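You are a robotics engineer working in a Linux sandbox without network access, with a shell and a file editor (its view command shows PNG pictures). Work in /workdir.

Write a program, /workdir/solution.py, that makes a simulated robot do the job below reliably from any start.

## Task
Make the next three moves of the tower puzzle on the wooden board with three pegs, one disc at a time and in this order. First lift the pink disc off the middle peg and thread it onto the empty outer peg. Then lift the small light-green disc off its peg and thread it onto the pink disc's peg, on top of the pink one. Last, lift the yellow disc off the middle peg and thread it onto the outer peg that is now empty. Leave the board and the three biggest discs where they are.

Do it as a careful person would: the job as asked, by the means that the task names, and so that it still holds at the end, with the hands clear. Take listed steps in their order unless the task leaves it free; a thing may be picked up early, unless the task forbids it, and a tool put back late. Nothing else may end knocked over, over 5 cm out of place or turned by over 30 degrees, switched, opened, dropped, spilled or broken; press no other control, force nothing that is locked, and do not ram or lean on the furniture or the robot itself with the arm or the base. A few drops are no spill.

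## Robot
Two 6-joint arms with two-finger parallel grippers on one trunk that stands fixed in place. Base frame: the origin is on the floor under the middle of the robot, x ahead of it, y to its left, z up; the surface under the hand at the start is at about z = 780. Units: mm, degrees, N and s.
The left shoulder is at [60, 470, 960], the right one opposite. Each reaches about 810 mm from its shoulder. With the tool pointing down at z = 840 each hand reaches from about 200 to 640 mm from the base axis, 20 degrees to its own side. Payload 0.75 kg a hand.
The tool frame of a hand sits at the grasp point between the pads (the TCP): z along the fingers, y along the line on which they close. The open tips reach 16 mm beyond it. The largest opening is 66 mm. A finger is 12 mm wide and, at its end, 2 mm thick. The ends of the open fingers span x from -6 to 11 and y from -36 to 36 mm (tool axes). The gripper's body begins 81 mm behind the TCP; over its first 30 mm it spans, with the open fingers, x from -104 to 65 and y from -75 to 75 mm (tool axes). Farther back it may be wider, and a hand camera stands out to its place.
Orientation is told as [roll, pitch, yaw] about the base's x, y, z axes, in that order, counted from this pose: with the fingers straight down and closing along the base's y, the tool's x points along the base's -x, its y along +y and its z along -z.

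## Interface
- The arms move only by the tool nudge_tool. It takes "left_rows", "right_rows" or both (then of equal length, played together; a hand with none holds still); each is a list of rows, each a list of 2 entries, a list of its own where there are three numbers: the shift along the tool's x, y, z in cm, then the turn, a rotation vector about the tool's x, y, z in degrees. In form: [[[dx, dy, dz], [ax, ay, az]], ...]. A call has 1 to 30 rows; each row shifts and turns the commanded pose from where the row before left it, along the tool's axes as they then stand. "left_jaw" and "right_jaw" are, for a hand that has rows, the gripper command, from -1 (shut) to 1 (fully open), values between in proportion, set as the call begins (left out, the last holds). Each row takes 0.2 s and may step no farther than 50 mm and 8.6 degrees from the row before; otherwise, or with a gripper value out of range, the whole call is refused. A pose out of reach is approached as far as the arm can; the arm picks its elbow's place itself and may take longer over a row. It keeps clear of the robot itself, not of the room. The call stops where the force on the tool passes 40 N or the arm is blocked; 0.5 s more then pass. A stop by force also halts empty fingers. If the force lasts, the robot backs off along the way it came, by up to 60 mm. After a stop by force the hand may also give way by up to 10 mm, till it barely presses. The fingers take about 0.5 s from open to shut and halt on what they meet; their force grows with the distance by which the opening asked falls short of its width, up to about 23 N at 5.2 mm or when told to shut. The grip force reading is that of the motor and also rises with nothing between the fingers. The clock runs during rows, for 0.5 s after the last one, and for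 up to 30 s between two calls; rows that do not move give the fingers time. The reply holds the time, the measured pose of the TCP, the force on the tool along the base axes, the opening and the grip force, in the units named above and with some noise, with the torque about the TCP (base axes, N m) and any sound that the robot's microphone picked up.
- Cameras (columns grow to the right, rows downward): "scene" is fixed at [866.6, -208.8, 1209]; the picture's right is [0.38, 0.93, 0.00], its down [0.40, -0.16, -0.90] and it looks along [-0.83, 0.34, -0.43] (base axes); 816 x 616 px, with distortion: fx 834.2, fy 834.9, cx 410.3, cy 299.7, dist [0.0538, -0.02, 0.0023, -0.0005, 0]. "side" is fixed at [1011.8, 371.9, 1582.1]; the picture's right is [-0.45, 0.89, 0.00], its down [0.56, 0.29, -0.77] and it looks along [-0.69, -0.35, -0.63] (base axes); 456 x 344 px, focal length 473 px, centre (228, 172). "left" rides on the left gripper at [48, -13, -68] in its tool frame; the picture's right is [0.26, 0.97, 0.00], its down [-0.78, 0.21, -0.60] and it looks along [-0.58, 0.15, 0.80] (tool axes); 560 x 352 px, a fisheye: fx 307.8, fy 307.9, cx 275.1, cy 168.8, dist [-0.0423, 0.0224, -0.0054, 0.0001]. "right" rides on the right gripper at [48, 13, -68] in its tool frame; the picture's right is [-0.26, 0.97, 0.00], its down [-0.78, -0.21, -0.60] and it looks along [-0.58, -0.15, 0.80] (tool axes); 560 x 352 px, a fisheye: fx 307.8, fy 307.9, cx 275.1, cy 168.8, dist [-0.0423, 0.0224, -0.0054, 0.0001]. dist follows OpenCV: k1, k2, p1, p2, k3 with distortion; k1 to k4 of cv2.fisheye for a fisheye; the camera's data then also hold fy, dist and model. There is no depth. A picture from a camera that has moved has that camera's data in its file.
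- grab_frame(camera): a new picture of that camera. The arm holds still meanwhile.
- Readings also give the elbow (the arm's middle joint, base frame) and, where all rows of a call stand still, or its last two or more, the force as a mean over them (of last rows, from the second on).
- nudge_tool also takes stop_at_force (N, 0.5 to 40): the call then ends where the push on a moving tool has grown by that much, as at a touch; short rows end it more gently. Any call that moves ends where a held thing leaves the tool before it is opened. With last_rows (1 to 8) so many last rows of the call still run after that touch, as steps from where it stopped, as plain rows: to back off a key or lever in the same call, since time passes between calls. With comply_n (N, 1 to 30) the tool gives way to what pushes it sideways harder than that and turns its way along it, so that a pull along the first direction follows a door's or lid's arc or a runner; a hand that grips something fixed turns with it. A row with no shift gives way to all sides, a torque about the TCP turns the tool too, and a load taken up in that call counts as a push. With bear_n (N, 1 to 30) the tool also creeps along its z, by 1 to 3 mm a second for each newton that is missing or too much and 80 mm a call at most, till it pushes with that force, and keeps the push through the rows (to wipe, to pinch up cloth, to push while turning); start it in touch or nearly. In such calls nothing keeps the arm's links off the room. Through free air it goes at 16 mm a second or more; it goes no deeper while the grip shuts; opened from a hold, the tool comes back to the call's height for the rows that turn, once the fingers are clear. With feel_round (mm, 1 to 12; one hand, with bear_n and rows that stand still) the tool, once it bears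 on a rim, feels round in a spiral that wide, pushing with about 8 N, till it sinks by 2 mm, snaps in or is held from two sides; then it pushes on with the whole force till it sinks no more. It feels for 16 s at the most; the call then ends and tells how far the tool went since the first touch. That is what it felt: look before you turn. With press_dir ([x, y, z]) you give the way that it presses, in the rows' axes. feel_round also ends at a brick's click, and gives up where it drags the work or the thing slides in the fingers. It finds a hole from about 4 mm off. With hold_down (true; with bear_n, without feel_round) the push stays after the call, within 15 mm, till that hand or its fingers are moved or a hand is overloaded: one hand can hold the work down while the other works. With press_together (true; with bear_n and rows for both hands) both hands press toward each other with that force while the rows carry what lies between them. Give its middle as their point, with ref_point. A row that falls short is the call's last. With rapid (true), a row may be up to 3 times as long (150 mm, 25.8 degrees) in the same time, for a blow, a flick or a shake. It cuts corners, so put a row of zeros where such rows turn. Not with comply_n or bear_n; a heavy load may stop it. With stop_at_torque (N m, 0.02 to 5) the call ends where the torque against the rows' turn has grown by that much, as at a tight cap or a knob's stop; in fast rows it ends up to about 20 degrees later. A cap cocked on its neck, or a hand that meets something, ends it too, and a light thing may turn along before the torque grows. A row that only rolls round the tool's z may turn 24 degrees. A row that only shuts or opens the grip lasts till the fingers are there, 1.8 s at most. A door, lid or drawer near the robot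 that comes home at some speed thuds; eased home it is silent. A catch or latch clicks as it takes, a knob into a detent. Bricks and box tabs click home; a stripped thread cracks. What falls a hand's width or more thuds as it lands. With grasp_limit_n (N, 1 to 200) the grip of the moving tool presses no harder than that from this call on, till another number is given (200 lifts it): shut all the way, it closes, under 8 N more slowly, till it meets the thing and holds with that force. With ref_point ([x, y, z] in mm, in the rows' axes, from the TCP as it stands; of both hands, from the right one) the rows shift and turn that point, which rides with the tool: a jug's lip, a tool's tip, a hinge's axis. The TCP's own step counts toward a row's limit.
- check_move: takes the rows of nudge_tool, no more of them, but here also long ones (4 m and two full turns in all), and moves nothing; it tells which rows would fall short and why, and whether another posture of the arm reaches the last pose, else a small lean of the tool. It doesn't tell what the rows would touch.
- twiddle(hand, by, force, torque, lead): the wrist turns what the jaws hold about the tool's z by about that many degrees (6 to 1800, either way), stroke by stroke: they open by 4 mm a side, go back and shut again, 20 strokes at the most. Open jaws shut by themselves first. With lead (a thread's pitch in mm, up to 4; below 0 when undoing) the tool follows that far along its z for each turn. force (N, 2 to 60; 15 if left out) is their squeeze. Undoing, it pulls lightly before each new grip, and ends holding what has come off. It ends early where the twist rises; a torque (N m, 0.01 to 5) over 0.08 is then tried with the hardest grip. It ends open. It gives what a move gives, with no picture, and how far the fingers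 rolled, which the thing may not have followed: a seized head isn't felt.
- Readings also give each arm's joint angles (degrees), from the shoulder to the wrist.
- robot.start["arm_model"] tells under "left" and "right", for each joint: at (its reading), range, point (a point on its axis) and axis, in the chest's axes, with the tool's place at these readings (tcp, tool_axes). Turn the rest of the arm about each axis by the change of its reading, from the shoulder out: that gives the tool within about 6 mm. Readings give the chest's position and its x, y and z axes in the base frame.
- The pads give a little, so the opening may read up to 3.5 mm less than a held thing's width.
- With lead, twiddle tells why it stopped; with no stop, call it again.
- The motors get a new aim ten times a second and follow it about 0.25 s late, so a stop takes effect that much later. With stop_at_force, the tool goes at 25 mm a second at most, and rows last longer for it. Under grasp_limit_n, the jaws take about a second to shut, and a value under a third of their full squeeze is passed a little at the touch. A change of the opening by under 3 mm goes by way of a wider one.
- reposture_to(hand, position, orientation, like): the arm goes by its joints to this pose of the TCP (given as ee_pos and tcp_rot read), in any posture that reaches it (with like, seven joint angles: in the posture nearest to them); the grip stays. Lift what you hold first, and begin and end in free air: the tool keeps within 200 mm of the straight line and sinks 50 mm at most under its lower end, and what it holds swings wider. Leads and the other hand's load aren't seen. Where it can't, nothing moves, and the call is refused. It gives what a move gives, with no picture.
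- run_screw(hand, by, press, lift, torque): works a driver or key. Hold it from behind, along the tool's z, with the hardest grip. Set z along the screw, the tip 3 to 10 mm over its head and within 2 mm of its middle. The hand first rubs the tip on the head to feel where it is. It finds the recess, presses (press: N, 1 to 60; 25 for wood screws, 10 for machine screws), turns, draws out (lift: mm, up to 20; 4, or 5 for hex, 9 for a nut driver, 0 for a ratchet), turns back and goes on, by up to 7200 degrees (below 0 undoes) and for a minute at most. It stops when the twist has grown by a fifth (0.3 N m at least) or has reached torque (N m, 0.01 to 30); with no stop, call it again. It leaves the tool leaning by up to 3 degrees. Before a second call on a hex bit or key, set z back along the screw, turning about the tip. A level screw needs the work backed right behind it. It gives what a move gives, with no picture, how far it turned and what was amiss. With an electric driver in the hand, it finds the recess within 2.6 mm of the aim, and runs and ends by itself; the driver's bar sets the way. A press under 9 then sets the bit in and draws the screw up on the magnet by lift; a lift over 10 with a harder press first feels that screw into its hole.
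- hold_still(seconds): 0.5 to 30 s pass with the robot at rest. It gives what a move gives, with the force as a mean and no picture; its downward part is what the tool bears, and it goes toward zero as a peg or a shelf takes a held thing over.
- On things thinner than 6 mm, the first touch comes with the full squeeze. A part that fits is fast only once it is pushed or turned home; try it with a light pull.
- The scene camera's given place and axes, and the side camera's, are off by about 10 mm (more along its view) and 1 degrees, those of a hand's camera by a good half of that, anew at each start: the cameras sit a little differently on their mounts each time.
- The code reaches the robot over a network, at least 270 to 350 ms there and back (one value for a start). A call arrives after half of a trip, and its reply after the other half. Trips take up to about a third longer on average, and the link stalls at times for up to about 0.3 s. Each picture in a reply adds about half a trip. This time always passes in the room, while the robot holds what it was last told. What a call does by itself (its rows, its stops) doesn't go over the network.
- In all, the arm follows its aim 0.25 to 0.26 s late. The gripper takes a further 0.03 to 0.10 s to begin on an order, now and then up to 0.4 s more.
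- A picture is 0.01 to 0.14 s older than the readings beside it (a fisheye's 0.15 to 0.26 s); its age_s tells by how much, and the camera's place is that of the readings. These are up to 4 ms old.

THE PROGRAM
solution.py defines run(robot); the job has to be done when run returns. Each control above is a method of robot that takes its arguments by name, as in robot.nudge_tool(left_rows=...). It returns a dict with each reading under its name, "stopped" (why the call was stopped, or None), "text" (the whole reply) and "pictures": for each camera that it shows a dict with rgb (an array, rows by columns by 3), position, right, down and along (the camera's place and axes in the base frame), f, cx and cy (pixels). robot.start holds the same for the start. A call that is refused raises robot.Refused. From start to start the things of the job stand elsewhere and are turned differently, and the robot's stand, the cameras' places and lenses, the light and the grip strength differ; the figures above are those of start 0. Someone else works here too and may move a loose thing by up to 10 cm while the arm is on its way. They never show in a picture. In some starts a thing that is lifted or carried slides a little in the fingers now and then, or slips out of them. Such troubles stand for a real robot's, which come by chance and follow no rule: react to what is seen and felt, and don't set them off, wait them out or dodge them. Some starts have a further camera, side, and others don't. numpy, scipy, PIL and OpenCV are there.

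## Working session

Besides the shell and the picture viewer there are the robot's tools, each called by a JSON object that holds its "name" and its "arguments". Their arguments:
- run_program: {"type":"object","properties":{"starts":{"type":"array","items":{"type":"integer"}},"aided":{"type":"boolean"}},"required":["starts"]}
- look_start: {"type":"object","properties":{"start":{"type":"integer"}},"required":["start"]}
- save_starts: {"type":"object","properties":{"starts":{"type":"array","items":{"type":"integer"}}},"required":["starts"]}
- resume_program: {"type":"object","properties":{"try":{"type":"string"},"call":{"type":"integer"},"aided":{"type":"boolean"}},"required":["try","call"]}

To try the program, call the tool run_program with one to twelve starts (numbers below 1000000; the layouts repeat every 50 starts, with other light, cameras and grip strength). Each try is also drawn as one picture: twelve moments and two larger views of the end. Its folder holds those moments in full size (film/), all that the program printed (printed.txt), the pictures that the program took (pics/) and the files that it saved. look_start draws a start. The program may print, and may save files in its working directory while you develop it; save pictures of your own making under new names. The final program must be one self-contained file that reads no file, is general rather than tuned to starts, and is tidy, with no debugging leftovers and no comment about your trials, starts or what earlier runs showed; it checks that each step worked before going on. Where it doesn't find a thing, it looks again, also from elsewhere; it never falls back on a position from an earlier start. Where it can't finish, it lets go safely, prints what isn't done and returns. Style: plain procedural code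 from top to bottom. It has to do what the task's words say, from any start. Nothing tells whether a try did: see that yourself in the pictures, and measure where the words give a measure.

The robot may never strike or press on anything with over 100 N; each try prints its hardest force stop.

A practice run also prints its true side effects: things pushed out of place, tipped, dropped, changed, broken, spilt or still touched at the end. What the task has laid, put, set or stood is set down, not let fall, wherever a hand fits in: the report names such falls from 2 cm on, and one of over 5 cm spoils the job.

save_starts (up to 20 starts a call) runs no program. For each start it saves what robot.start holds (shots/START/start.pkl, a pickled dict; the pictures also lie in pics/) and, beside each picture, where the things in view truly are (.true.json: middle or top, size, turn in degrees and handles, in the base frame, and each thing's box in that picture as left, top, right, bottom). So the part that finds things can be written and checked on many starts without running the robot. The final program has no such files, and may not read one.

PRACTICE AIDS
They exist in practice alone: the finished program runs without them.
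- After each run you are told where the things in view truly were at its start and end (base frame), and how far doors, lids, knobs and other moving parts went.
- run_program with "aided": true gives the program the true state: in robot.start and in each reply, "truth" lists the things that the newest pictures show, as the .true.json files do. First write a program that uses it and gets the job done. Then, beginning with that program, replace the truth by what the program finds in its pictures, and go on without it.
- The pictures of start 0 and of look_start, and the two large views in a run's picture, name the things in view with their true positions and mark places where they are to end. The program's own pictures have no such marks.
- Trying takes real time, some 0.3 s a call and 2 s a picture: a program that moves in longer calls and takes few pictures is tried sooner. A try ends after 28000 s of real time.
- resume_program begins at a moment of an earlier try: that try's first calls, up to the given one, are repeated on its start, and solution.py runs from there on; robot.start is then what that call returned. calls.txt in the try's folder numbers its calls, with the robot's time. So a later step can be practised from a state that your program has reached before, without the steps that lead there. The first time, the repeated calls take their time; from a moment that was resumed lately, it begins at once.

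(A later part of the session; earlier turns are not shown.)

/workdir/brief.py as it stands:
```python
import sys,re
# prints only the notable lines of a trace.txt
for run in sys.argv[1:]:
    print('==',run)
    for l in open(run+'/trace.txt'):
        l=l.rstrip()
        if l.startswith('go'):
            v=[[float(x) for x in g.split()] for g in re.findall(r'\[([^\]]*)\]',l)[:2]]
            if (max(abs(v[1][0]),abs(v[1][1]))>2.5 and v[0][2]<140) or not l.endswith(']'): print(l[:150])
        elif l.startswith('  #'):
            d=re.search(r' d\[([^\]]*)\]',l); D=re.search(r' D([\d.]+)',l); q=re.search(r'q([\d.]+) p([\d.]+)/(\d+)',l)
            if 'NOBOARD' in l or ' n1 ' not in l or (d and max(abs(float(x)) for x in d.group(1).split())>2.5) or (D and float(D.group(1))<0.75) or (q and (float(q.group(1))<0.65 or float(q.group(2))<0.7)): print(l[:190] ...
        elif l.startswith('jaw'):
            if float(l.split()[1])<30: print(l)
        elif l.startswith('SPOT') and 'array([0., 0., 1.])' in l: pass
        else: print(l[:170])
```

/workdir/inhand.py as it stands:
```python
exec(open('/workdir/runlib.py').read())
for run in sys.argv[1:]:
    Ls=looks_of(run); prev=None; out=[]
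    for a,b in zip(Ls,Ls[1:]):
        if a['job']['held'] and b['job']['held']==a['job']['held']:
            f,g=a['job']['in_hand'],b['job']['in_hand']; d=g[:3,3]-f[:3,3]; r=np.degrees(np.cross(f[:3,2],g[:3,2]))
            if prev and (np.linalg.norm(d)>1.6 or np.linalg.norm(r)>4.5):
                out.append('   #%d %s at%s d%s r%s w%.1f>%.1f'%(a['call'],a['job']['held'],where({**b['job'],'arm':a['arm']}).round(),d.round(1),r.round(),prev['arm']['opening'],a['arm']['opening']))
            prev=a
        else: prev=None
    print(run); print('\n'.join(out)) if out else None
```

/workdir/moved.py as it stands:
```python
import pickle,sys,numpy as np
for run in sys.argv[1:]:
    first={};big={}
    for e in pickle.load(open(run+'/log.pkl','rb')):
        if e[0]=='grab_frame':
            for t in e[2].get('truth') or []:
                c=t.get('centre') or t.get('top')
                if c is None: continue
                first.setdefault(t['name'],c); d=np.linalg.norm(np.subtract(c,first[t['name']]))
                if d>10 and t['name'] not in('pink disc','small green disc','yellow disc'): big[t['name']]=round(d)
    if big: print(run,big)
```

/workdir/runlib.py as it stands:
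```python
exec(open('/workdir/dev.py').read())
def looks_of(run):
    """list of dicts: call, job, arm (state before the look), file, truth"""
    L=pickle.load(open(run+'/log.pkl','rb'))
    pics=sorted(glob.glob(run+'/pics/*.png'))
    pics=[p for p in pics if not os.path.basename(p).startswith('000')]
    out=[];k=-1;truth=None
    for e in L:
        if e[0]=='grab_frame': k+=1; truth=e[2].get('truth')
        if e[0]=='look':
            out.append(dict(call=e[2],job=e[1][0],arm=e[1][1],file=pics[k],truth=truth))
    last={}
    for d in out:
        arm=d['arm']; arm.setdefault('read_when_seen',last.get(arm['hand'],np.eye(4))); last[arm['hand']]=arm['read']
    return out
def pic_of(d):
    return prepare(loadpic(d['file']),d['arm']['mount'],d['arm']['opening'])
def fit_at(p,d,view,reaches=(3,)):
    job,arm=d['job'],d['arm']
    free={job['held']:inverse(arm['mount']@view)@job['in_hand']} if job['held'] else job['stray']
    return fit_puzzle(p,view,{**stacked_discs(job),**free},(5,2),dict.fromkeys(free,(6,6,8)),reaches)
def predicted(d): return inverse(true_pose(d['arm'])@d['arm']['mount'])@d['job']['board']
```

{"name": "run_program", "arguments": {"starts": [24,29,7,53,118,161,208,262,315,380,436,499], "aided": true}}

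```text
start 24: the program ran to its end; ended at 236 s after 163 calls; force stops 0; side effects: none; picture: runs/009_start24/film.png
truly, at the start (base frame, mm): pink disc middle [353.0, 25.0, 861.0], turned -22.0 degrees; left peg top [356.0, 93.0, 792.0], turned -92.0 degrees; small green disc middle [350.0, -43.0, 800.0], turned -90.0 degrees; yellow disc middle [354.0, 24.0, 846.0], turned -39.0 degrees; right peg top [350.0, -43.0, 792.0], turned -92.0 degrees; large green disc middle [353.0, 25.0, 831.0], turned -56.0 degrees; orange disc middle [354.0, 25.0, 815.0], turned -73.0 degrees; blue disc middle [353.0, 24.0, 800.0], turned -90.0 degrees; wooden peg board middle [353.0, 25.0, 852.0], turned -92.0 degrees; terminal cover middle [603.0, 267.0, 816.0], turned to -0.0 degrees (shut 0.0, open 85.0); red stop button middle [630.0, 373.0, 869.0], slid to 0.0 (shut 0.0, open 4.0); power unit middle [673.0, 314.0, 818.0], turned -90.0 degrees; black capacitor middle [735.0, 358.0, 863.0], turned -90.0 degrees; mains cord middle [723.0, -71.0, 783.0]
truly, at the end (base frame, mm): pink disc middle [362.0, 95.0, 800.0], turned -42.0 degrees; left peg top [361.0, 93.0, 792.0], turned -94.0 degrees; small green disc middle [361.0, 93.0, 815.0], turned -117.0 degrees; yellow disc middle [351.0, -41.0, 800.0], turned -32.0 degrees; right peg top [351.0, -43.0, 792.0], turned -94.0 degrees; terminal cover middle [603.0, 267.0, 816.0], turned to -0.0 degrees (shut 0.0, open 85.0)
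truly, parts that move: terminal cover turns from 0 (shut) to 85 (open) degrees: -0 at the start, -0 to -0 on the way, -0 at the end; red stop button slides from 0 (shut) to 4 (open) mm: 0 at the start, 0 to 0 on the way, 0 at the end
#161 All three moves are made.
#163 real time 715

start 29: the program ran to its end; ended at 246 s after 176 calls; force stops 0; side effects: none; picture: runs/009_start29/film.png
truly, at the start (base frame, mm): pink disc middle [388.0, 25.0, 861.0], turned -22.0 degrees; left peg top [391.0, 93.0, 792.0], turned -92.0 degrees; small green disc middle [385.0, -43.0, 800.0], turned -90.0 degrees; yellow disc middle [389.0, 24.0, 846.0], turned -39.0 degrees; right peg top [385.0, -43.0, 792.0], turned -92.0 degrees; large green disc middle [388.0, 25.0, 831.0], turned -56.0 degrees; orange disc middle [389.0, 25.0, 815.0], turned -73.0 degrees; blue disc middle [388.0, 24.0, 800.0], turned -90.0 degrees; wooden peg board middle [388.0, 25.0, 852.0], turned -92.0 degrees; terminal cover middle [553.0, 267.0, 816.0], turned to -0.0 degrees (shut 0.0, open 85.0); red stop button middle [580.0, 373.0, 869.0], slid to 0.0 (shut 0.0, open 4.0); mains cord middle [673.0, -71.0, 783.0]; power unit middle [623.0, 314.0, 818.0], turned -90.0 degrees; black capacitor middle [685.0, 358.0, 863.0], turned -90.0 degrees
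truly, at the end (base frame, mm): pink disc middle [392.0, 93.0, 800.0], turned -42.0 degrees; left peg top [391.0, 93.0, 792.0], turned -93.0 degrees; small green disc middle [391.0, 94.0, 815.0], turned -111.0 degrees; yellow disc middle [384.0, -42.0, 800.0], turned -38.0 degrees; right peg top [385.0, -43.0, 792.0], turned -93.0 degrees; red stop button middle [580.0, 373.0, 869.0], slid to 0.0 (shut 0.0, open 4.0); terminal cover middle [553.0, 267.0, 816.0], turned to -0.0 degrees (shut 0.0, open 85.0); black capacitor middle [685.0, 358.0, 863.0], turned -90.0 degrees; power unit middle [623.0, 314.0, 818.0], turned -90.0 degrees; servo drive middle [667.0, 531.0, 819.0], turned -98.0 degrees
truly, parts that move: terminal cover turns from 0 (shut) to 85 (open) degrees: -0 at the start, -0 to -0 on the way, -0 at the end; red stop button slides from 0 (shut) to 4 (open) mm: 0 at the start, 0 to 0 on the way, 0 at the end
#174 All three moves are made.
#176 real time 734

start 7: the program ran to its end; ended at 241 s after 173 calls; force stops 0; side effects: none; picture: runs/009_start7/film.png
truly, at the start (base frame, mm): pink disc middle [421.0, -40.0, 861.0], turned -22.0 degrees; left peg top [424.0, 28.0, 792.0], turned -92.0 degrees; small green disc middle [418.0, -108.0, 800.0], turned -90.0 degrees; yellow disc middle [422.0, -40.0, 846.0], turned -39.0 degrees; right peg top [418.0, -108.0, 792.0], turned -92.0 degrees; large green disc middle [421.0, -40.0, 831.0], turned -56.0 degrees; orange disc middle [421.0, -40.0, 815.0], turned -73.0 degrees; blue disc middle [421.0, -41.0, 800.0], turned -90.0 degrees; wooden peg board middle [421.0, -40.0, 852.0], turned -92.0 degrees; terminal cover middle [553.0, 167.0, 816.0], turned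 to -0.0 degrees (shut 0.0, open 85.0); red stop button middle [580.0, 273.0, 869.0], slid to 0.0 (shut 0.0, open 4.0); power unit middle [623.0, 214.0, 818.0], turned -90.0 degrees; mains cord middle [673.0, -171.0, 783.0]; black capacitor middle [685.0, 258.0, 863.0], turned -90.0 degrees; small grey parts bag middle [642.0, 361.0, 786.0]
truly, at the end (base frame, mm): pink disc middle [424.0, 27.0, 800.0], turned -30.0 degrees; left peg top [424.0, 28.0, 792.0], turned -92.0 degrees; small green disc middle [424.0, 27.0, 815.0], turned -105.0 degrees; yellow disc middle [420.0, -107.0, 800.0], turned -32.0 degrees; right peg top [419.0, -108.0, 792.0], turned -92.0 degrees; red stop button middle [580.0, 273.0, 869.0], slid to 0.0 (shut 0.0, open 4.0); servo plug middle [660.0, 382.0, 821.0], turned -8.0 degrees; servo drive middle [667.0, 431.0, 819.0], turned -98.0 degrees; terminal cover middle [553.0, 167.0, 816.0], turned to -0.0 degrees (shut 0.0, open 85.0); small grey parts bag middle [642.0, 361.0, 786.0]; black capacitor middle [685.0, 258.0, 863.0], turned -90.0 degrees
truly, parts that move: terminal cover turns from 0 (shut) to 85 (open) degrees: -0 at the start, -0 to -0 on the way, -0 at the end; red stop button slides from 0 (shut) to 4 (open) mm: 0 at the start, 0 to 0 on the way, 0 at the end
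#171 All three moves are made.
#173 real time 689

start 53: the program ran to its end; ended at 238 s after 168 calls; force stops 0; side effects: none; picture: runs/009_start53/film.png
truly, at the start (base frame, mm): pink disc middle [258.0, 75.0, 861.0], turned -22.0 degrees; left peg top [261.0, 143.0, 792.0], turned -92.0 degrees; small green disc middle [255.0, 7.0, 800.0], turned -90.0 degrees; yellow disc middle [258.0, 75.0, 846.0], turned -39.0 degrees; right peg top [255.0, 7.0, 792.0], turned -92.0 degrees; large green disc middle [258.0, 75.0, 831.0], turned -56.0 degrees; terminal cover middle [553.0, 317.0, 816.0], turned to -0.0 degrees (shut 0.0, open 85.0); orange disc middle [258.0, 75.0, 815.0], turned -73.0 degrees; red stop button middle [580.0, 423.0, 869.0], slid to 0.0 (shut 0.0, open 4.0); blue disc middle [258.0, 74.0, 800.0], turned -90.0 degrees; wooden peg board middle [258.0, 75.0, 852.0], turned -92.0 degrees; power unit middle [623.0, 364.0, 818.0], turned -90.0 degrees; black capacitor middle [685.0, 408.0, 863.0], turned -90.0 degrees; mains cord middle [673.0, -21.0, 783.0]; small grey parts bag middle [642.0, 511.0, 786.0]; servo plug middle [660.0, 532.0, 821.0], turned -8.0 degrees
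truly, at the end (base frame, mm): pink disc middle [266.0, 146.0, 800.0], turned -29.0 degrees; left peg top [265.0, 144.0, 792.0], turned -93.0 degrees; small green disc middle [266.0, 145.0, 815.0], turned -160.0 degrees; yellow disc middle [256.0, 9.0, 800.0], turned -21.0 degrees; right peg top [256.0, 8.0, 792.0], turned -93.0 degrees; red stop button middle [580.0, 423.0, 869.0], slid to 0.0 (shut 0.0, open 4.0); terminal cover middle [553.0, 317.0, 816.0], turned to -0.0 degrees (shut 0.0, open 85.0); power unit middle [623.0, 364.0, 818.0], turned -90.0 degrees; black capacitor middle [685.0, 408.0, 863.0], turned -90.0 degrees; large green disc middle [260.0, 76.0, 831.0], turned -58.0 degrees; servo plug middle [660.0, 532.0, 821.0], turned -8.0 degrees; orange disc middle [261.0, 77.0, 815.0], turned -74.0 degrees; small grey parts bag middle [642.0, 511.0, 786.0]; blue disc middle [260.0, 76.0, 800.0], turned -91.0 degrees; wooden peg board middle [260.0, 76.0, 852.0], turned -93.0 degrees
truly, parts that move: terminal cover turns from 0 (shut) to 85 (open) degrees: -0 at the start, -0 to -0 on the way, -0 at the end; red stop button slides from 0 (shut) to 4 (open) mm: 0 at the start, 0 to 0 on the way, 0 at the end
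#167 All three moves are made.
#168 real time 688

start 118: the program ran to its end; ended at 240 s after 180 calls; force stops 0; side effects: none; picture: runs/009_start118/film.png
truly, at the start (base frame, mm): pink disc middle [421.0, 39.0, 861.0], turned -22.0 degrees; left peg top [424.0, 107.0, 792.0], turned -92.0 degrees; small green disc middle [418.0, -29.0, 800.0], turned -90.0 degrees; yellow disc middle [422.0, 39.0, 846.0], turned -39.0 degrees; right peg top [418.0, -29.0, 792.0], turned -92.0 degrees; large green disc middle [421.0, 39.0, 831.0], turned -56.0 degrees; orange disc middle [421.0, 39.0, 815.0], turned -73.0 degrees; blue disc middle [421.0, 38.0, 800.0], turned -90.0 degrees; wooden peg board middle [421.0, 39.0, 852.0], turned -92.0 degrees; terminal cover middle [553.0, 317.0, 816.0], turned to -0.0 degrees (shut 0.0, open 85.0); red stop button middle [580.0, 423.0, 869.0], slid to 0.0 (shut 0.0, open 4.0); power unit middle [623.0, 364.0, 818.0], turned -90.0 degrees; black capacitor middle [685.0, 408.0, 863.0], turned -90.0 degrees; mains cord middle [673.0, -21.0, 783.0]
truly, at the end (base frame, mm): pink disc middle [426.0, 107.0, 800.0], turned -42.0 degrees; left peg top [426.0, 107.0, 792.0], turned -93.0 degrees; small green disc middle [425.0, 108.0, 815.0], turned -107.0 degrees; yellow disc middle [419.0, -29.0, 800.0], turned -30.0 degrees; right peg top [418.0, -29.0, 792.0], turned -93.0 degrees; red stop button middle [580.0, 423.0, 869.0], slid to 0.0 (shut 0.0, open 4.0); terminal cover middle [553.0, 317.0, 816.0], turned to -0.0 degrees (shut 0.0, open 85.0); power unit middle [623.0, 364.0, 818.0], turned -90.0 degrees; black capacitor middle [685.0, 408.0, 863.0], turned -90.0 degrees; small grey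 parts bag middle [642.0, 511.0, 786.0]
truly, parts that move: terminal cover turns from 0 (shut) to 85 (open) degrees: -0 at the start, -0 to -0 on the way, -0 at the end; red stop button slides from 0 (shut) to 4 (open) mm: 0 at the start, 0 to 0 on the way, 0 at the end
#178 All three moves are made.
#180 real time 692

start 161: the program ran to its end; ended at 230 s after 162 calls; force stops 0; side effects: none; picture: runs/009_start161/film.png
truly, at the start (base frame, mm): pink disc middle [421.0, 75.0, 861.0], turned -22.0 degrees; left peg top [424.0, 143.0, 792.0], turned -92.0 degrees; small green disc middle [418.0, 7.0, 800.0], turned -90.0 degrees; yellow disc middle [422.0, 74.0, 846.0], turned -39.0 degrees; right peg top [418.0, 7.0, 792.0], turned -92.0 degrees; large green disc middle [421.0, 75.0, 831.0], turned -56.0 degrees; orange disc middle [422.0, 75.0, 815.0], turned -73.0 degrees; blue disc middle [421.0, 74.0, 800.0], turned -90.0 degrees; wooden peg board middle [421.0, 75.0, 852.0], turned -92.0 degrees; terminal cover middle [553.0, 267.0, 816.0], turned to -0.0 degrees (shut 0.0, open 85.0); mains cord middle [673.0, -71.0, 783.0]; red stop button middle [580.0, 373.0, 869.0], slid to 0.0 (shut 0.0, open 4.0); power unit middle [623.0, 314.0, 818.0], turned -90.0 degrees
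truly, at the end (base frame, mm): pink disc middle [424.0, 142.0, 800.0], turned -37.0 degrees; left peg top [424.0, 143.0, 792.0], turned -92.0 degrees; small green disc middle [422.0, 143.0, 815.0], turned -116.0 degrees; yellow disc middle [417.0, 6.0, 800.0], turned -19.0 degrees; right peg top [418.0, 7.0, 792.0], turned -92.0 degrees; red stop button middle [580.0, 373.0, 869.0], slid to 0.0 (shut 0.0, open 4.0); terminal cover middle [553.0, 267.0, 816.0], turned to -0.0 degrees (shut 0.0, open 85.0); black capacitor middle [685.0, 358.0, 863.0], turned -90.0 degrees; servo plug middle [660.0, 481.0, 821.0], turned -8.0 degrees; power unit middle [623.0, 314.0, 818.0], turned -90.0 degrees; small grey parts bag middle [642.0, 461.0, 786.0]; large green disc middle [420.0, 75.0, 831.0], turned -56.0 degrees; orange disc middle [421.0, 75.0, 815.0], turned -73.0 degrees; servo drive middle [667.0, 531.0, 819.0], turned -98.0 degrees; blue disc middle [420.0, 74.0, 800.0], turned -90.0 degrees; wooden peg board middle [421.0, 75.0, 852.0], turned -92.0 degrees
truly, parts that move: terminal cover turns from 0 (shut) to 85 (open) degrees: -0 at the start, -0 to -0 on the way, -0 at the end; red stop button slides from 0 (shut) to 4 (open) mm: 0 at the start, 0 to 0 on the way, 0 at the end
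#160 All three moves are made.
#162 real time 668

start 208: the program ran to its end; ended at 238 s after 162 calls; force stops 0; side effects: none; picture: runs/009_start208/film.png
truly, at the start (base frame, mm): pink disc middle [421.0, -96.0, 861.0], turned -22.0 degrees; left peg top [424.0, -28.0, 792.0], turned -92.0 degrees; small green disc middle [418.0, -164.0, 800.0], turned -90.0 degrees; yellow disc middle [421.0, -97.0, 846.0], turned -39.0 degrees; right peg top [418.0, -164.0, 792.0], turned -92.0 degrees; large green disc middle [421.0, -96.0, 831.0], turned -56.0 degrees; orange disc middle [421.0, -96.0, 815.0], turned -73.0 degrees; blue disc middle [421.0, -97.0, 800.0], turned -90.0 degrees; wooden peg board middle [421.0, -96.0, 852.0], turned -92.0 degrees; terminal cover middle [553.0, 217.0, 816.0], turned to -0.0 degrees (shut 0.0, open 85.0); power unit middle [623.0, 264.0, 818.0], turned -90.0 degrees; mains cord middle [673.0, -121.0, 783.0]; black capacitor middle [685.0, 308.0, 863.0], turned -90.0 degrees
truly, at the end (base frame, mm): pink disc middle [424.0, -29.0, 800.0], turned -47.0 degrees; left peg top [424.0, -29.0, 792.0], turned -92.0 degrees; small green disc middle [424.0, -29.0, 815.0], turned -112.0 degrees; yellow disc middle [419.0, -165.0, 800.0], turned -25.0 degrees; right peg top [418.0, -165.0, 792.0], turned -92.0 degrees; terminal cover middle [553.0, 217.0, 816.0], turned to -0.0 degrees (shut 0.0, open 85.0); large green disc middle [421.0, -97.0, 831.0], turned -56.0 degrees; orange disc middle [422.0, -96.0, 815.0], turned -73.0 degrees; servo drive middle [667.0, 481.0, 819.0], turned -98.0 degrees; blue disc middle [421.0, -97.0, 800.0], turned -90.0 degrees; black capacitor middle [685.0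, 308.0, 863.0], turned -90.0 degrees; wooden peg board middle [421.0, -97.0, 852.0], turned -92.0 degrees; power unit middle [623.0, 264.0, 818.0], turned -90.0 degrees
truly, parts that move: terminal cover turns from 0 (shut) to 85 (open) degrees: -0 at the start, -0 to -0 on the way, -0 at the end; red stop button slides from 0 (shut) to 4 (open) mm: 0 at the start, 0 to 0 on the way, 0 at the end
#160 All three moves are made.
#162 real time 668

start 262: the program ran to its end; ended at 232 s after 170 calls; force stops 0; side effects: none; picture: runs/009_start262/film.png
truly, at the start (base frame, mm): pink disc middle [421.0, -60.0, 861.0], turned -22.0 degrees; left peg top [424.0, 8.0, 792.0], turned -92.0 degrees; small green disc middle [418.0, -128.0, 800.0], turned -90.0 degrees; yellow disc middle [421.0, -61.0, 846.0], turned -39.0 degrees; right peg top [418.0, -128.0, 792.0], turned -92.0 degrees; large green disc middle [421.0, -60.0, 831.0], turned -56.0 degrees; orange disc middle [421.0, -60.0, 815.0], turned -73.0 degrees; blue disc middle [421.0, -61.0, 800.0], turned -90.0 degrees; wooden peg board middle [421.0, -60.0, 852.0], turned -92.0 degrees; mains cord middle [673.0, -21.0, 783.0]; red stop button middle [581.0, 423.0, 869.0], slid to 0.0 (shut 0.0, open 4.0)
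truly, at the end (base frame, mm): pink disc middle [424.0, 8.0, 800.0], turned -36.0 degrees; left peg top [425.0, 8.0, 792.0], turned -92.0 degrees; small green disc middle [425.0, 7.0, 815.0], turned -115.0 degrees; yellow disc middle [421.0, -128.0, 800.0], turned -24.0 degrees; right peg top [420.0, -128.0, 792.0], turned -92.0 degrees; red stop button middle [581.0, 423.0, 869.0], slid to 0.0 (shut 0.0, open 4.0); terminal cover middle [553.0, 317.0, 816.0], turned to -0.0 degrees (shut 0.0, open 85.0); power unit middle [623.0, 364.0, 818.0], turned -90.0 degrees; large green disc middle [421.0, -60.0, 831.0], turned -56.0 degrees; orange disc middle [422.0, -59.0, 815.0], turned -73.0 degrees
truly, parts that move: red stop button slides from 0 (shut) to 4 (open) mm: 0 at the start, 0 to 0 on the way, 0 at the end; terminal cover turns from 0 (shut) to 85 (open) degrees: -0 at the start, -0 to -0 on the way, -0 at the end
#168 All three moves are made.
#170 real time 694

start 315: the program ran to its end; ended at 296 s after 201 calls; force stops 0; side effects: none; picture: runs/009_start315/film.png
truly, at the start (base frame, mm): pink disc middle [421.0, 4.0, 861.0], turned -22.0 degrees; left peg top [424.0, 72.0, 792.0], turned -92.0 degrees; small green disc middle [418.0, -64.0, 800.0], turned -90.0 degrees; yellow disc middle [422.0, 3.0, 846.0], turned -39.0 degrees; right peg top [418.0, -64.0, 792.0], turned -92.0 degrees; large green disc middle [421.0, 4.0, 831.0], turned -56.0 degrees; orange disc middle [422.0, 4.0, 815.0], turned -73.0 degrees; blue disc middle [421.0, 3.0, 800.0], turned -90.0 degrees; wooden peg board middle [421.0, 4.0, 852.0], turned -92.0 degrees; terminal cover middle [553.0, 317.0, 816.0], turned to -0.0 degrees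 (shut 0.0, open 85.0); red stop button middle [581.0, 423.0, 869.0], slid to 0.0 (shut 0.0, open 4.0); power unit middle [623.0, 364.0, 818.0], turned -90.0 degrees; mains cord middle [673.0, -21.0, 783.0]; black capacitor middle [685.0, 408.0, 863.0], turned -90.0 degrees
truly, at the end (base frame, mm): pink disc middle [420.0, 71.0, 800.0], turned -42.0 degrees; left peg top [420.0, 70.0, 792.0], turned -93.0 degrees; small green disc middle [421.0, 71.0, 815.0], turned -100.0 degrees; yellow disc middle [415.0, -65.0, 800.0], turned -26.0 degrees; right peg top [414.0, -66.0, 792.0], turned -93.0 degrees; red stop button middle [581.0, 423.0, 869.0], slid to 0.0 (shut 0.0, open 4.0); terminal cover middle [553.0, 317.0, 816.0], turned to -0.0 degrees (shut 0.0, open 85.0); black capacitor middle [685.0, 408.0, 863.0], turned -90.0 degrees; power unit middle [623.0, 364.0, 818.0], turned -90.0 degrees; servo drive middle [667.0, 581.0, 819.0], turned -98.0 degrees
truly, parts that move: terminal cover turns from 0 (shut) to 85 (open) degrees: -0 at the start, -0 to -0 on the way, -0 at the end; red stop button slides from 0 (shut) to 4 (open) mm: 0 at the start, 0 to 0 on the way, 0 at the end
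#199 All three moves are made.
#201 real time 811

start 380: the program ran to its end; ended at 252 s after 167 calls; force stops 0; side effects: none; picture: runs/009_start380/film.png
truly, at the start (base frame, mm): pink disc middle [471.0, -186.0, 861.0], turned -22.0 degrees; left peg top [474.0, -118.0, 792.0], turned -92.0 degrees; small green disc middle [468.0, -254.0, 800.0], turned -90.0 degrees; yellow disc middle [471.0, -187.0, 846.0], turned -39.0 degrees; right peg top [468.0, -254.0, 792.0], turned -92.0 degrees; large green disc middle [471.0, -186.0, 831.0], turned -56.0 degrees; orange disc middle [471.0, -186.0, 815.0], turned -73.0 degrees; blue disc middle [471.0, -187.0, 800.0], turned -90.0 degrees; wooden peg board middle [471.0, -186.0, 852.0], turned -92.0 degrees; terminal cover middle [603.0, 217.0, 816.0], turned to -0.0 degrees (shut 0.0, open 85.0)
truly, at the end (base frame, mm): pink disc middle [473.0, -120.0, 800.0], turned -47.0 degrees; left peg top [473.0, -119.0, 792.0], turned -93.0 degrees; small green disc middle [474.0, -119.0, 815.0], turned -122.0 degrees; yellow disc middle [467.0, -257.0, 800.0], turned 20.0 degrees; right peg top [467.0, -255.0, 792.0], turned -93.0 degrees; large green disc middle [470.0, -187.0, 831.0], turned -56.0 degrees; orange disc middle [471.0, -187.0, 815.0], turned -73.0 degrees; red stop button middle [630.0, 323.0, 869.0], slid to 0.0 (shut 0.0, open 4.0); blue disc middle [470.0, -188.0, 800.0], turned -90.0 degrees; wooden peg board middle [470.0, -187.0, 852.0], turned -93.0 degrees; terminal cover middle [603.0, 217.0, 816.0], turned to -0.0 degrees (shut 0.0, open 85.0)
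truly, parts that move: terminal cover turns from 0 (shut) to 85 (open) degrees: -0 at the start, -0 to -0 on the way, -0 at the end; red stop button slides from 0 (shut) to 4 (open) mm: 0 at the start, 0 to 0 on the way, 0 at the end
#165 All three moves are made.
#167 real time 679

start 436: the program ran to its end; ended at 243 s after 164 calls; force stops 0; side effects: none; picture: runs/009_start436/film.png
truly, at the start (base frame, mm): pink disc middle [421.0, -179.0, 861.0], turned -22.0 degrees; left peg top [424.0, -111.0, 792.0], turned -92.0 degrees; small green disc middle [418.0, -247.0, 800.0], turned -90.0 degrees; yellow disc middle [421.0, -180.0, 846.0], turned -39.0 degrees; right peg top [418.0, -247.0, 792.0], turned -92.0 degrees; large green disc middle [421.0, -179.0, 831.0], turned -56.0 degrees; orange disc middle [421.0, -179.0, 815.0], turned -73.0 degrees; blue disc middle [421.0, -180.0, 800.0], turned -90.0 degrees; wooden peg board middle [421.0, -179.0, 852.0], turned -92.0 degrees; terminal cover middle [553.0, 217.0, 816.0], turned to -0.0 degrees (shut 0.0, open 85.0); mains cord middle [673.0, -121.0, 783.0]; red stop button middle [580.0, 323.0, 869.0], slid to 0.0 (shut 0.0, open 4.0); power unit middle [623.0, 264.0, 818.0], turned -90.0 degrees
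truly, at the end (base frame, mm): pink disc middle [425.0, -112.0, 800.0], turned -49.0 degrees; left peg top [425.0, -113.0, 792.0], turned -93.0 degrees; small green disc middle [425.0, -113.0, 815.0], turned -119.0 degrees; yellow disc middle [418.0, -248.0, 800.0], turned -30.0 degrees; right peg top [418.0, -249.0, 792.0], turned -93.0 degrees; red stop button middle [580.0, 323.0, 869.0], slid to 0.0 (shut 0.0, open 4.0); large green disc middle [422.0, -181.0, 831.0], turned -56.0 degrees; orange disc middle [422.0, -181.0, 815.0], turned -73.0 degrees; blue disc middle [421.0, -181.0, 800.0], turned -90.0 degrees; wooden peg board middle [421.0, -181.0, 852.0], turned -93.0 degrees; terminal cover middle [553.0, 217.0, 816.0], turned to -0.0 degrees (shut 0.0, open 85.0); servo drive middle [667.0, 481.0, 819.0], turned -98.0 degrees; black capacitor middle [685.0, 308.0, 863.0], turned -90.0 degrees; power unit middle [623.0, 264.0, 818.0], turned -90.0 degrees
truly, parts that move: terminal cover turns from 0 (shut) to 85 (open) degrees: -0 at the start, -0 to -0 on the way, -0 at the end; red stop button slides from 0 (shut) to 4 (open) mm: 0 at the start, 0 to 0 on the way, 0 at the end
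#162 All three moves are made.
#164 real time 671

start 499: the program ran to its end; ended at 242 s after 167 calls; force stops 0; side effects: none; picture: runs/009_start499/film.png
truly, at the start (base frame, mm): pink disc middle [421.0, -24.0, 861.0], turned -22.0 degrees; left peg top [424.0, 44.0, 792.0], turned -92.0 degrees; small green disc middle [418.0, -92.0, 800.0], turned -90.0 degrees; yellow disc middle [421.0, -25.0, 846.0], turned -39.0 degrees; right peg top [418.0, -92.0, 792.0], turned -92.0 degrees; large green disc middle [421.0, -24.0, 831.0], turned -56.0 degrees; orange disc middle [421.0, -24.0, 815.0], turned -73.0 degrees; blue disc middle [421.0, -25.0, 800.0], turned -90.0 degrees; wooden peg board middle [421.0, -24.0, 852.0], turned -92.0 degrees; terminal cover middle [553.0, 267.0, 816.0], turned to -0.0 degrees (shut 0.0, open 85.0); red stop button middle [580.0, 373.0, 869.0], slid to 0.0 (shut 0.0, open 4.0); power unit middle [623.0, 314.0, 818.0], turned -90.0 degrees; mains cord middle [673.0, -71.0, 783.0]
truly, at the end (base frame, mm): pink disc middle [424.0, 44.0, 800.0], turned -42.0 degrees; left peg top [425.0, 45.0, 792.0], turned -93.0 degrees; small green disc middle [425.0, 43.0, 815.0], turned -105.0 degrees; yellow disc middle [419.0, -92.0, 800.0], turned -30.0 degrees; right peg top [419.0, -92.0, 792.0], turned -93.0 degrees; terminal cover middle [553.0, 267.0, 816.0], turned to -0.0 degrees (shut 0.0, open 85.0); black capacitor middle [685.0, 358.0, 863.0], turned -90.0 degrees; power unit middle [623.0, 314.0, 818.0], turned -90.0 degrees
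truly, parts that move: terminal cover turns from 0 (shut) to 85 (open) degrees: -0 at the start, -0 to -0 on the way, -0 at the end; red stop button slides from 0 (shut) to 4 (open) mm: 0 at the start, 0 to 0 on the way, 0 at the end
#165 All three moves are made.
#167 real time 728
```

```bash
cd /workdir; python3 moved.py runs/009*; python3 inhand.py runs/009* | grep -B1 "#"; python3 brief.py runs/009_start315 | grep -v "^jaw\|^mount\|^room" | cut -c1-140; grep -h "NOBOARD\|!!" runs/009*/trace.txt | cut -c1-160 | head
```

```text
runs/009_start315
   #162 yellow at[-1. -1. 55.] d[-1.4 -0.9  0. ] r[-1. -1.  1.] w42.5>41.7
--
runs/009_start499
   #84 light-green at[ -1. -66.  40.] d[ 0.9 -0.1 -1.4] r[-0.  2.  0.] w32.2>32.2
== runs/009_start315
  #4 n1 q0.98 p1.00/134 at[-74.6  -3.7 185.4] d[16.6  0.2  3.7]
PLAN pick pink left 3.9 lean 50 heading -0 roll 0 board [422.2  16.4] err 3.6 [ 1.3 -4.6 -4.1]
  #10 n1 q1.00 p1.00/94 at[ -4.8  -8.9 163.1] d[-6.5 -6.4  4.3]
PLAN put 3.2 lean 50 heading -20 roll 1
  #38 n12 q0.66 p0.50/131 at[ -4.9  67.2 156.3] d[-3.4 -1.6 -3.6] D0.96 tilt[-0.7 -0.6] hand[ 5.2  0.1 10.1] w37.8  P(419,71,949)/1
PLAN put 3.2 lean 50 heading -20 roll 0
  #59 n12 q0.95 p0.98/158 at[-75.3   7.9 180.3] d[15.8 12.2  3.2]  W(421,3,852)/0-92.0
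PLAN pick light-green left 8.8 lean 55 heading -0 roll 0 board [421.6  15. ] err 3.4 [ 1.3 -4.7 -4.2]
PLAN pick light-green right 12.8 lean 50 heading 15 roll 0 board [421.6  15. ] err 0.0 [0. 0. 0.]
  #65 n1 q1.00 p1.00/141 at[ -8.1 -74.3 163.8] d[-8.5 -5.2  6.1]
  #87 n1 q0.94 p0.96/163 at[ -0.1 -68.7  39.1] d[2.7 0.2 0.7] D0.98 tilt[-0.1  0.1] hand[ 3.8  0.1 11.3] w33.1  P(423,74,800)/0 S(415,-65,83
PLAN put 0.1 lean 55 heading -10 roll 0
  #100 n12 q0.74 p0.61/115 at[ -3.1  65.2 152.4] d[-2.9 -4.6 -3.8] D0.97 tilt[ 0.7 -0.6] hand[ 3.9  0.1 11.1] w33.1  S(419,69,945)/1
PLAN put 0.2 lean 55 heading -10 roll -0
  #125 n12 q0.92 p0.95/153 at[-79.8   6.  180.2] d[14.7 12.8  1.6]
PLAN pick yellow left 15.2 lean 55 heading -0 roll 0 board [419.2  14.9] err 2.8 [ 1.2 -4.8 -4. ]
PLAN pick yellow right 4.0 lean 50 heading -0 roll 0 board [419.2  14.9] err 0.0 [0. 0. 0.]
  #131 NOBOARD n17 q0.71 p0.62/127 at[-90.3  -1.1 177. ] d[0. 0. 0.]
  #133 NOBOARD n17 q0.12 p0.22/135 at[-106.6   -1.9  177. ] d[0. 0. 0.]
  #136 n12 q0.92 p0.94/126 at[-212.5   -3.5  182.2] d[14.2 19.4  4.5]
  #138 NOBOARD n17 q0.36 p0.20/100 at[-92.8  -2.9 184.4] d[0. 0. 0.]
PLAN pick yellow right 4.0 lean 50 heading -0 roll 0 board [420.1  -4.3] err 4.5 [ 1.  -1.8  1.6]
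  #141 n12 q0.48 p0.48/151 at[ -4.5   1.8 158.5] d[-4.3  3.8  0.3]
PLAN put 0.4 lean 56 heading -0 roll 3
PLAN put 3.6 lean 55 heading 15 roll 1
  #174 n12 q0.68 p0.48/113 at[ -2.  -67.8 154.4] d[-1.6  0.9 -1.7] D0.99 tilt[-0.1 -0. ] hand[ 4.2 -0.3  8.7] w41.7  Y(412,-66,947)/0
PLAN put 3.4 lean 55 heading 15 roll 1
  #178 n12 q0.62 p0.42/132 at[ -2.4 -67.4 148.2] d[-0.6 -0.2  0.7] D0.99 tilt[0.2 0.3] hand[ 4.2 -0.3  8.7] w41.7  Y(412,-65,940)/0
  #184 n12 q0.67 p0.65/228 at[ -0.6 -66.4  99.6] d[-0.5 -0.3 -0.8] D0.98 tilt[ 0.8 -0. ] hand[ 4.4 -0.3  8.5] w41.7  S(421,72,815)/0 Y(413,-
  #192 n12 q0.47 p0.76/67 at[  1.  -68.1   9.6] d[-1.  -0.2 -0.2] D0.97 tilt[-0.  -0.1] hand[ 4.4 -0.3  8.2] w41.7  Y(415,-65,802)/1
  #194 n12 q0.44 p0.75/67 at[  0.4 -67.3   9.4] d[-0.1 -0.5  0. ] D0.96 tilt[-0.3 -0. ] hand[ 4.5 -0.3  8.2] w41.7  Y(415,-64,801)/1
  #199 n12 q0.81 p0.84/138 at[-82.4  -7.7 184.3] d[10.4 -5.5  3.8]  P(420,71,800)/0 S(421,71,815)/0 Y(415,-65,800)/0 W(417,2,852)/0-93.0
All three moves are made.
real time 811
  #131 NOBOARD n17 q0.71 p0.62/127 at[-90.3  -1.1 177. ] d[0. 0. 0.] 
  #133 NOBOARD n17 q0.12 p0.22/135 at[-106.6   -1.9  177. ] d[0. 0. 0.] 
  #138 NOBOARD n17 q0.36 p0.20/100 at[-92.8  -2.9 184.4] d[0. 0. 0.] 
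```

View /workdir/runs/009_start53/film.png

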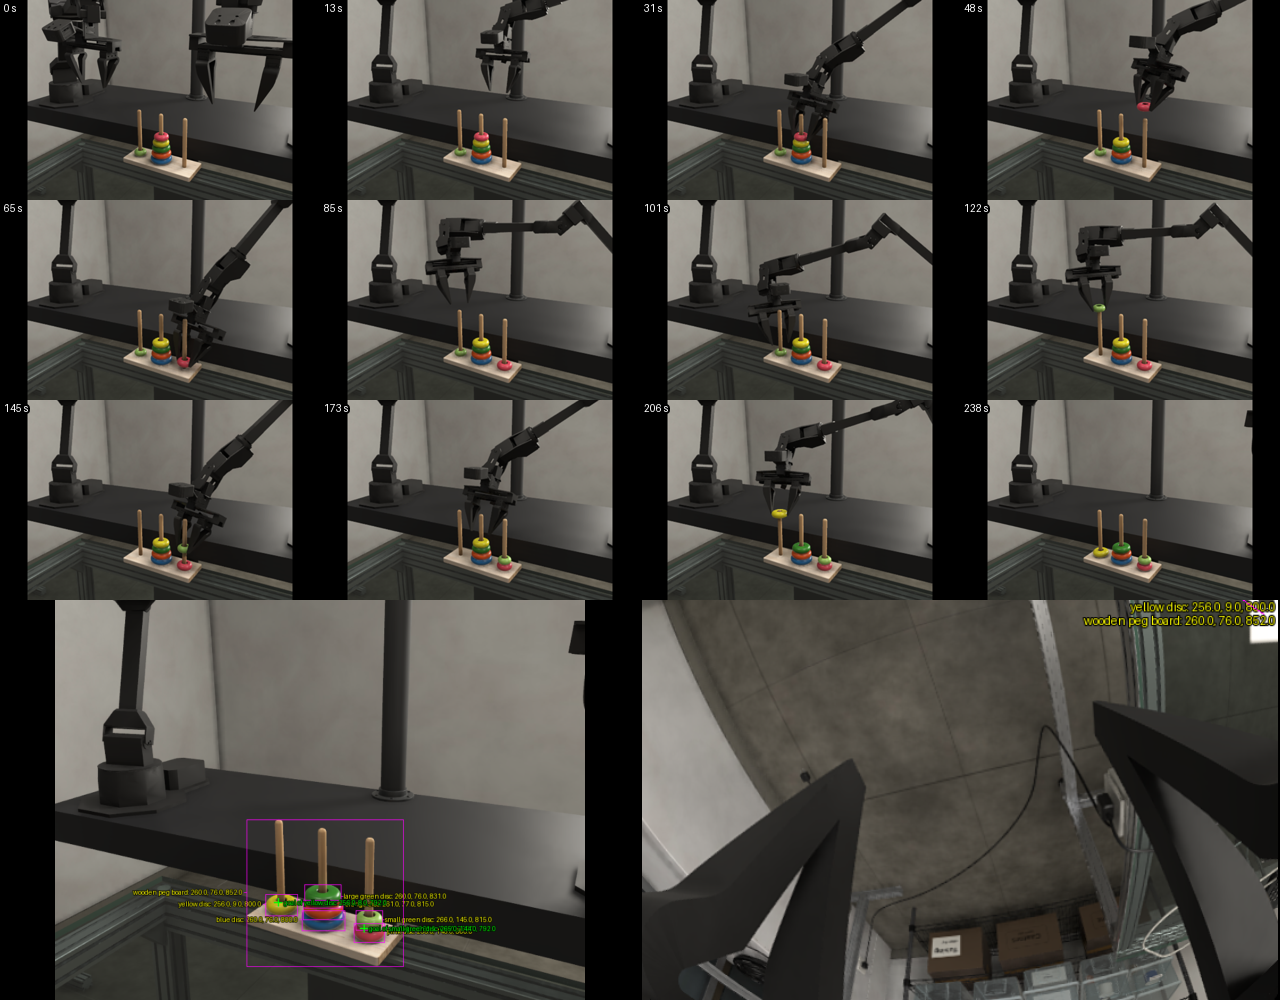

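```bash
cd /workdir && wc -l parts/*.py && cat parts/a_head.py parts/b_geom.py
```

```text
   58 parts/a_head.py
   79 parts/b_geom.py
  501 parts/c_vision.py
  305 parts/d_arm.py
  460 parts/e_job.py
  141 parts/z_dev.py
 1544 total
"""Three moves of the tower puzzle, guided by the camera on the working hand.

The pegs are longer than the fingers, so the hand works leaning. A model of the puzzle is fitted
to the outlines in each picture; that tells where the fingers and the held disc are in relation
to the pegs, whatever the arm's own readings say. Units are mm and degrees.
"""
import cv2
import numpy as np
from scipy.spatial.transform import Rotation

# The puzzle. Its frame has the origin at the foot of the middle peg, z up and y along the row of
# pegs; the pegs are numbered -1, 0 and 1 along y, and the light-green disc begins on peg -1.
PEG_GAP, PEG_RADIUS, PEG_HEIGHT, PEG_ROUND = 68.0, 5.4, 132.8, 4.7
BOARD_HALF, BOARD_THICK, BOARD_CORNER = (39.5, 100.2), 12.0, 3.0
DISC_THICK, DISC_ROUND = 15.3, 7.6
DISC_RADIUS = {"blue": 28.8, "orange": 26.7, "green": 24.3, "yellow": 21.9, "pink": 19.6, "light-green": 17.2}
TABLE_Z = 780.0
OVER_PEGS = PEG_HEIGHT + 25.0

# The job: what the pegs bear at first, from the bottom up, and each move's disc and peg.
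FIRST_STACKS = {-1: ("light-green",), 0: ("blue", "orange", "green", "yellow", "pink"), 1: ()}
MOVES = (("pink", 1), ("light-green", 1), ("yellow", -1))
ATTEMPTS, RETRIES = 8, 3
LOST_SIGHT = "the camera has lost sight of it"

# In the puzzle's frame: where a lost disc is looked for (the board's picture, the fixed cameras, then
# spots of the table), and where a disc may be laid aside.
SEARCH_SPOTS = (None, "scene", "side", (0, 120), (0, -120), (110, 0), (-110, 0), (0, 0),
                (-110, 220), (-110, -220), (110, 220), (110, -220), (-220, 0), (220, 0))
FREE_SPOTS = ((-85, -60), (-85, 60), (0, -150), (0, 150), (85, -60), (85, 60))

# Colours: middle and half width of the hue, least and greatest saturation.
COLOURS = {"blue": (208, 20, 0.42, 1.1), "orange": (15, 10, 0.60, 1.1), "green": (113, 20, 0.48, 1.1),
           "yellow": (56, 11, 0.52, 1.1), "pink": (351, 15, 0.40, 1.1), "light-green": (83, 18, 0.33, 0.63),
           "peg": (31, 13, 0.27, 0.64), "board": (28, 33, 0.04, 0.32)}
TIP_WORTH = 3.0

# The hand, in its tool frame. A finger's corners and edges count y outward from its pad.
FINGER = np.array([[-1.1, 0, 16], [8.85, 0, 16], [-1.1, 1.7, 16], [8.85, 1.7, 16],
                   [-23.5, 5.9, -50], [22.4, 5.9, -50], [-23.5, 29.9, -50], [22.4, 29.9, -50]])
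FINGER_ROOT = np.array([[x, y, z] for x in (-25, 22) for y, z in ((8, -50), (26, -38), (40, -50), (40, -80), (8, -80))])
FINGER_EDGES = ((0, 1, 0.15, 0.85, 8), (0, 4, 0.03, 1.0, 30), (3, 7, 0.03, 0.7, 24))
HAND_BOXES = (((-25, 37), (-75, 75), (-111, -81)), ((35, 65), (-28, 28), (-105, -75)),
              ((-25, 25), (-30, 30), (-220, -111)), ((-104, -90), (-23, 23), (-135, -95)),
              ((-90, -75), (-23, 23), (-135, -101)), ((-75, -25), (-23, 23), (-135, -109)))
GRIP_POINT = np.array([4.8, 0.0, 10.8])
FULL_OPENING = 66.0
TOOL_DOWN = np.diag([-1.0, 1.0, -1.0])
UP = np.array([0.0, 0.0, 1.0])

# The arm. A joint comes to rest beside its command: by about PLAY_MIDDLE, less or plus PLAY_HALF
# after a forward or a backward move (degrees; both are corrected from the readings as it goes).
JOINTS = [0, 1, 3, 4, 5, 6]
STILL = [[0, 0, 0], [0, 0, 0]]
PLAY_MIDDLE = np.array([0.0, 0.7, -0.2, -0.15, 0.3, 0.1])
PLAY_HALF = np.array([0.15, 1.2, 0.57, 0.22, 0.21, 0.2])
UPPER_ARM, FOREARM, WRIST_LENGTH, WRIST_REACH = 306.0, 300.0, 200.0, 597.0
PLATFORM_FRONT, PLATFORM_TOP = 172.0, 834.0


# ---------------------------------------------------------------- poses and cameras

def turn(vector):
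    """Rotation matrix of a rotation vector in radians."""
    return cv2.Rodrigues(np.asarray(vector, float))[0]


def turn_of(matrix):
    """Rotation vector, in radians, of a rotation matrix."""
    return Rotation.from_matrix(matrix).as_rotvec()


def pose(rotation, position):
    result = np.eye(4)
    result[:3, :3], result[:3, 3] = rotation, position
    return result


def inverse(frame):
    return pose(frame[:3, :3].T, -frame[:3, :3].T @ frame[:3, 3])


def apply(frame, points):
    return np.asarray(points, float) @ frame[:3, :3].T + frame[:3, 3]


def nudged(six):
    """The small motion made of a shift (mm) and a rotation vector (radians)."""
    return pose(turn(six[3:6]), six[:3])


def six_of(frame):
    return np.r_[frame[:3, 3], turn_of(frame[:3, :3])]


def angle_between(first, second):
    """The angle, in degrees, between two rotations or the rotations of two poses."""
    return np.degrees(np.linalg.norm(turn_of(first[:3, :3].T @ second[:3, :3])))


def unit(vectors):
    return vectors / (np.linalg.norm(vectors, axis=-1, keepdims=True) + 1e-12)


def camera_pose(picture):
    """The camera's stated pose in the base frame (x right, y down, z along the view)."""
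    u, _, v = np.linalg.svd(np.array([picture["right"], picture["down"], picture["along"]], float).T)
    return pose(u @ v, picture["position"])


def project(picture, points):
    """Pixels of points that are given in the camera's frame."""
    k = picture.get("dist", np.zeros(5))
    x, y, z = points[..., 0], points[..., 1], points[..., 2]
    if picture.get("model") == "fisheye":
        r = np.hypot(x, y) + 1e-9
        t = np.minimum(np.arctan2(r, z), 1.5)
        t2 = t * t
        scale = t * (1 + t2 * (k[0] + t2 * (k[1] + t2 * (k[2] + t2 * k[3])))) / r
        a, b = x * scale, y * scale
    else:
        z = np.maximum(z, 0.8 * np.hypot(x, y) + 1e-9)
        x, y = x / z, y / z
        r2 = x * x + y * y
        scale = 1 + r2 * (k[0] + r2 * (k[1] + r2 * k[4]))
        a = x * scale + 2 * k[2] * x * y + k[3] * (r2 + 2 * x * x)
        b = y * scale + k[2] * (r2 + 2 * y * y) + 2 * k[3] * x * y
    return np.stack([picture["f"] * a + picture["cx"], picture.get("fy", picture["f"]) * b + picture["cy"]], -1)


def pixel_ray(picture, pixel):
    """Unit direction, in the camera's frame, that a pixel looks along."""
    slope = np.zeros(2)
    for _ in range(25):
        miss = (np.asarray(pixel) - project(picture, np.r_[slope, 1.0])) / picture["f"]
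        slope += miss * (1 + 0.5 * slope @ slope if picture.get("model") == "fisheye" else 1)
    return unit(np.r_[slope, 1.0])
```

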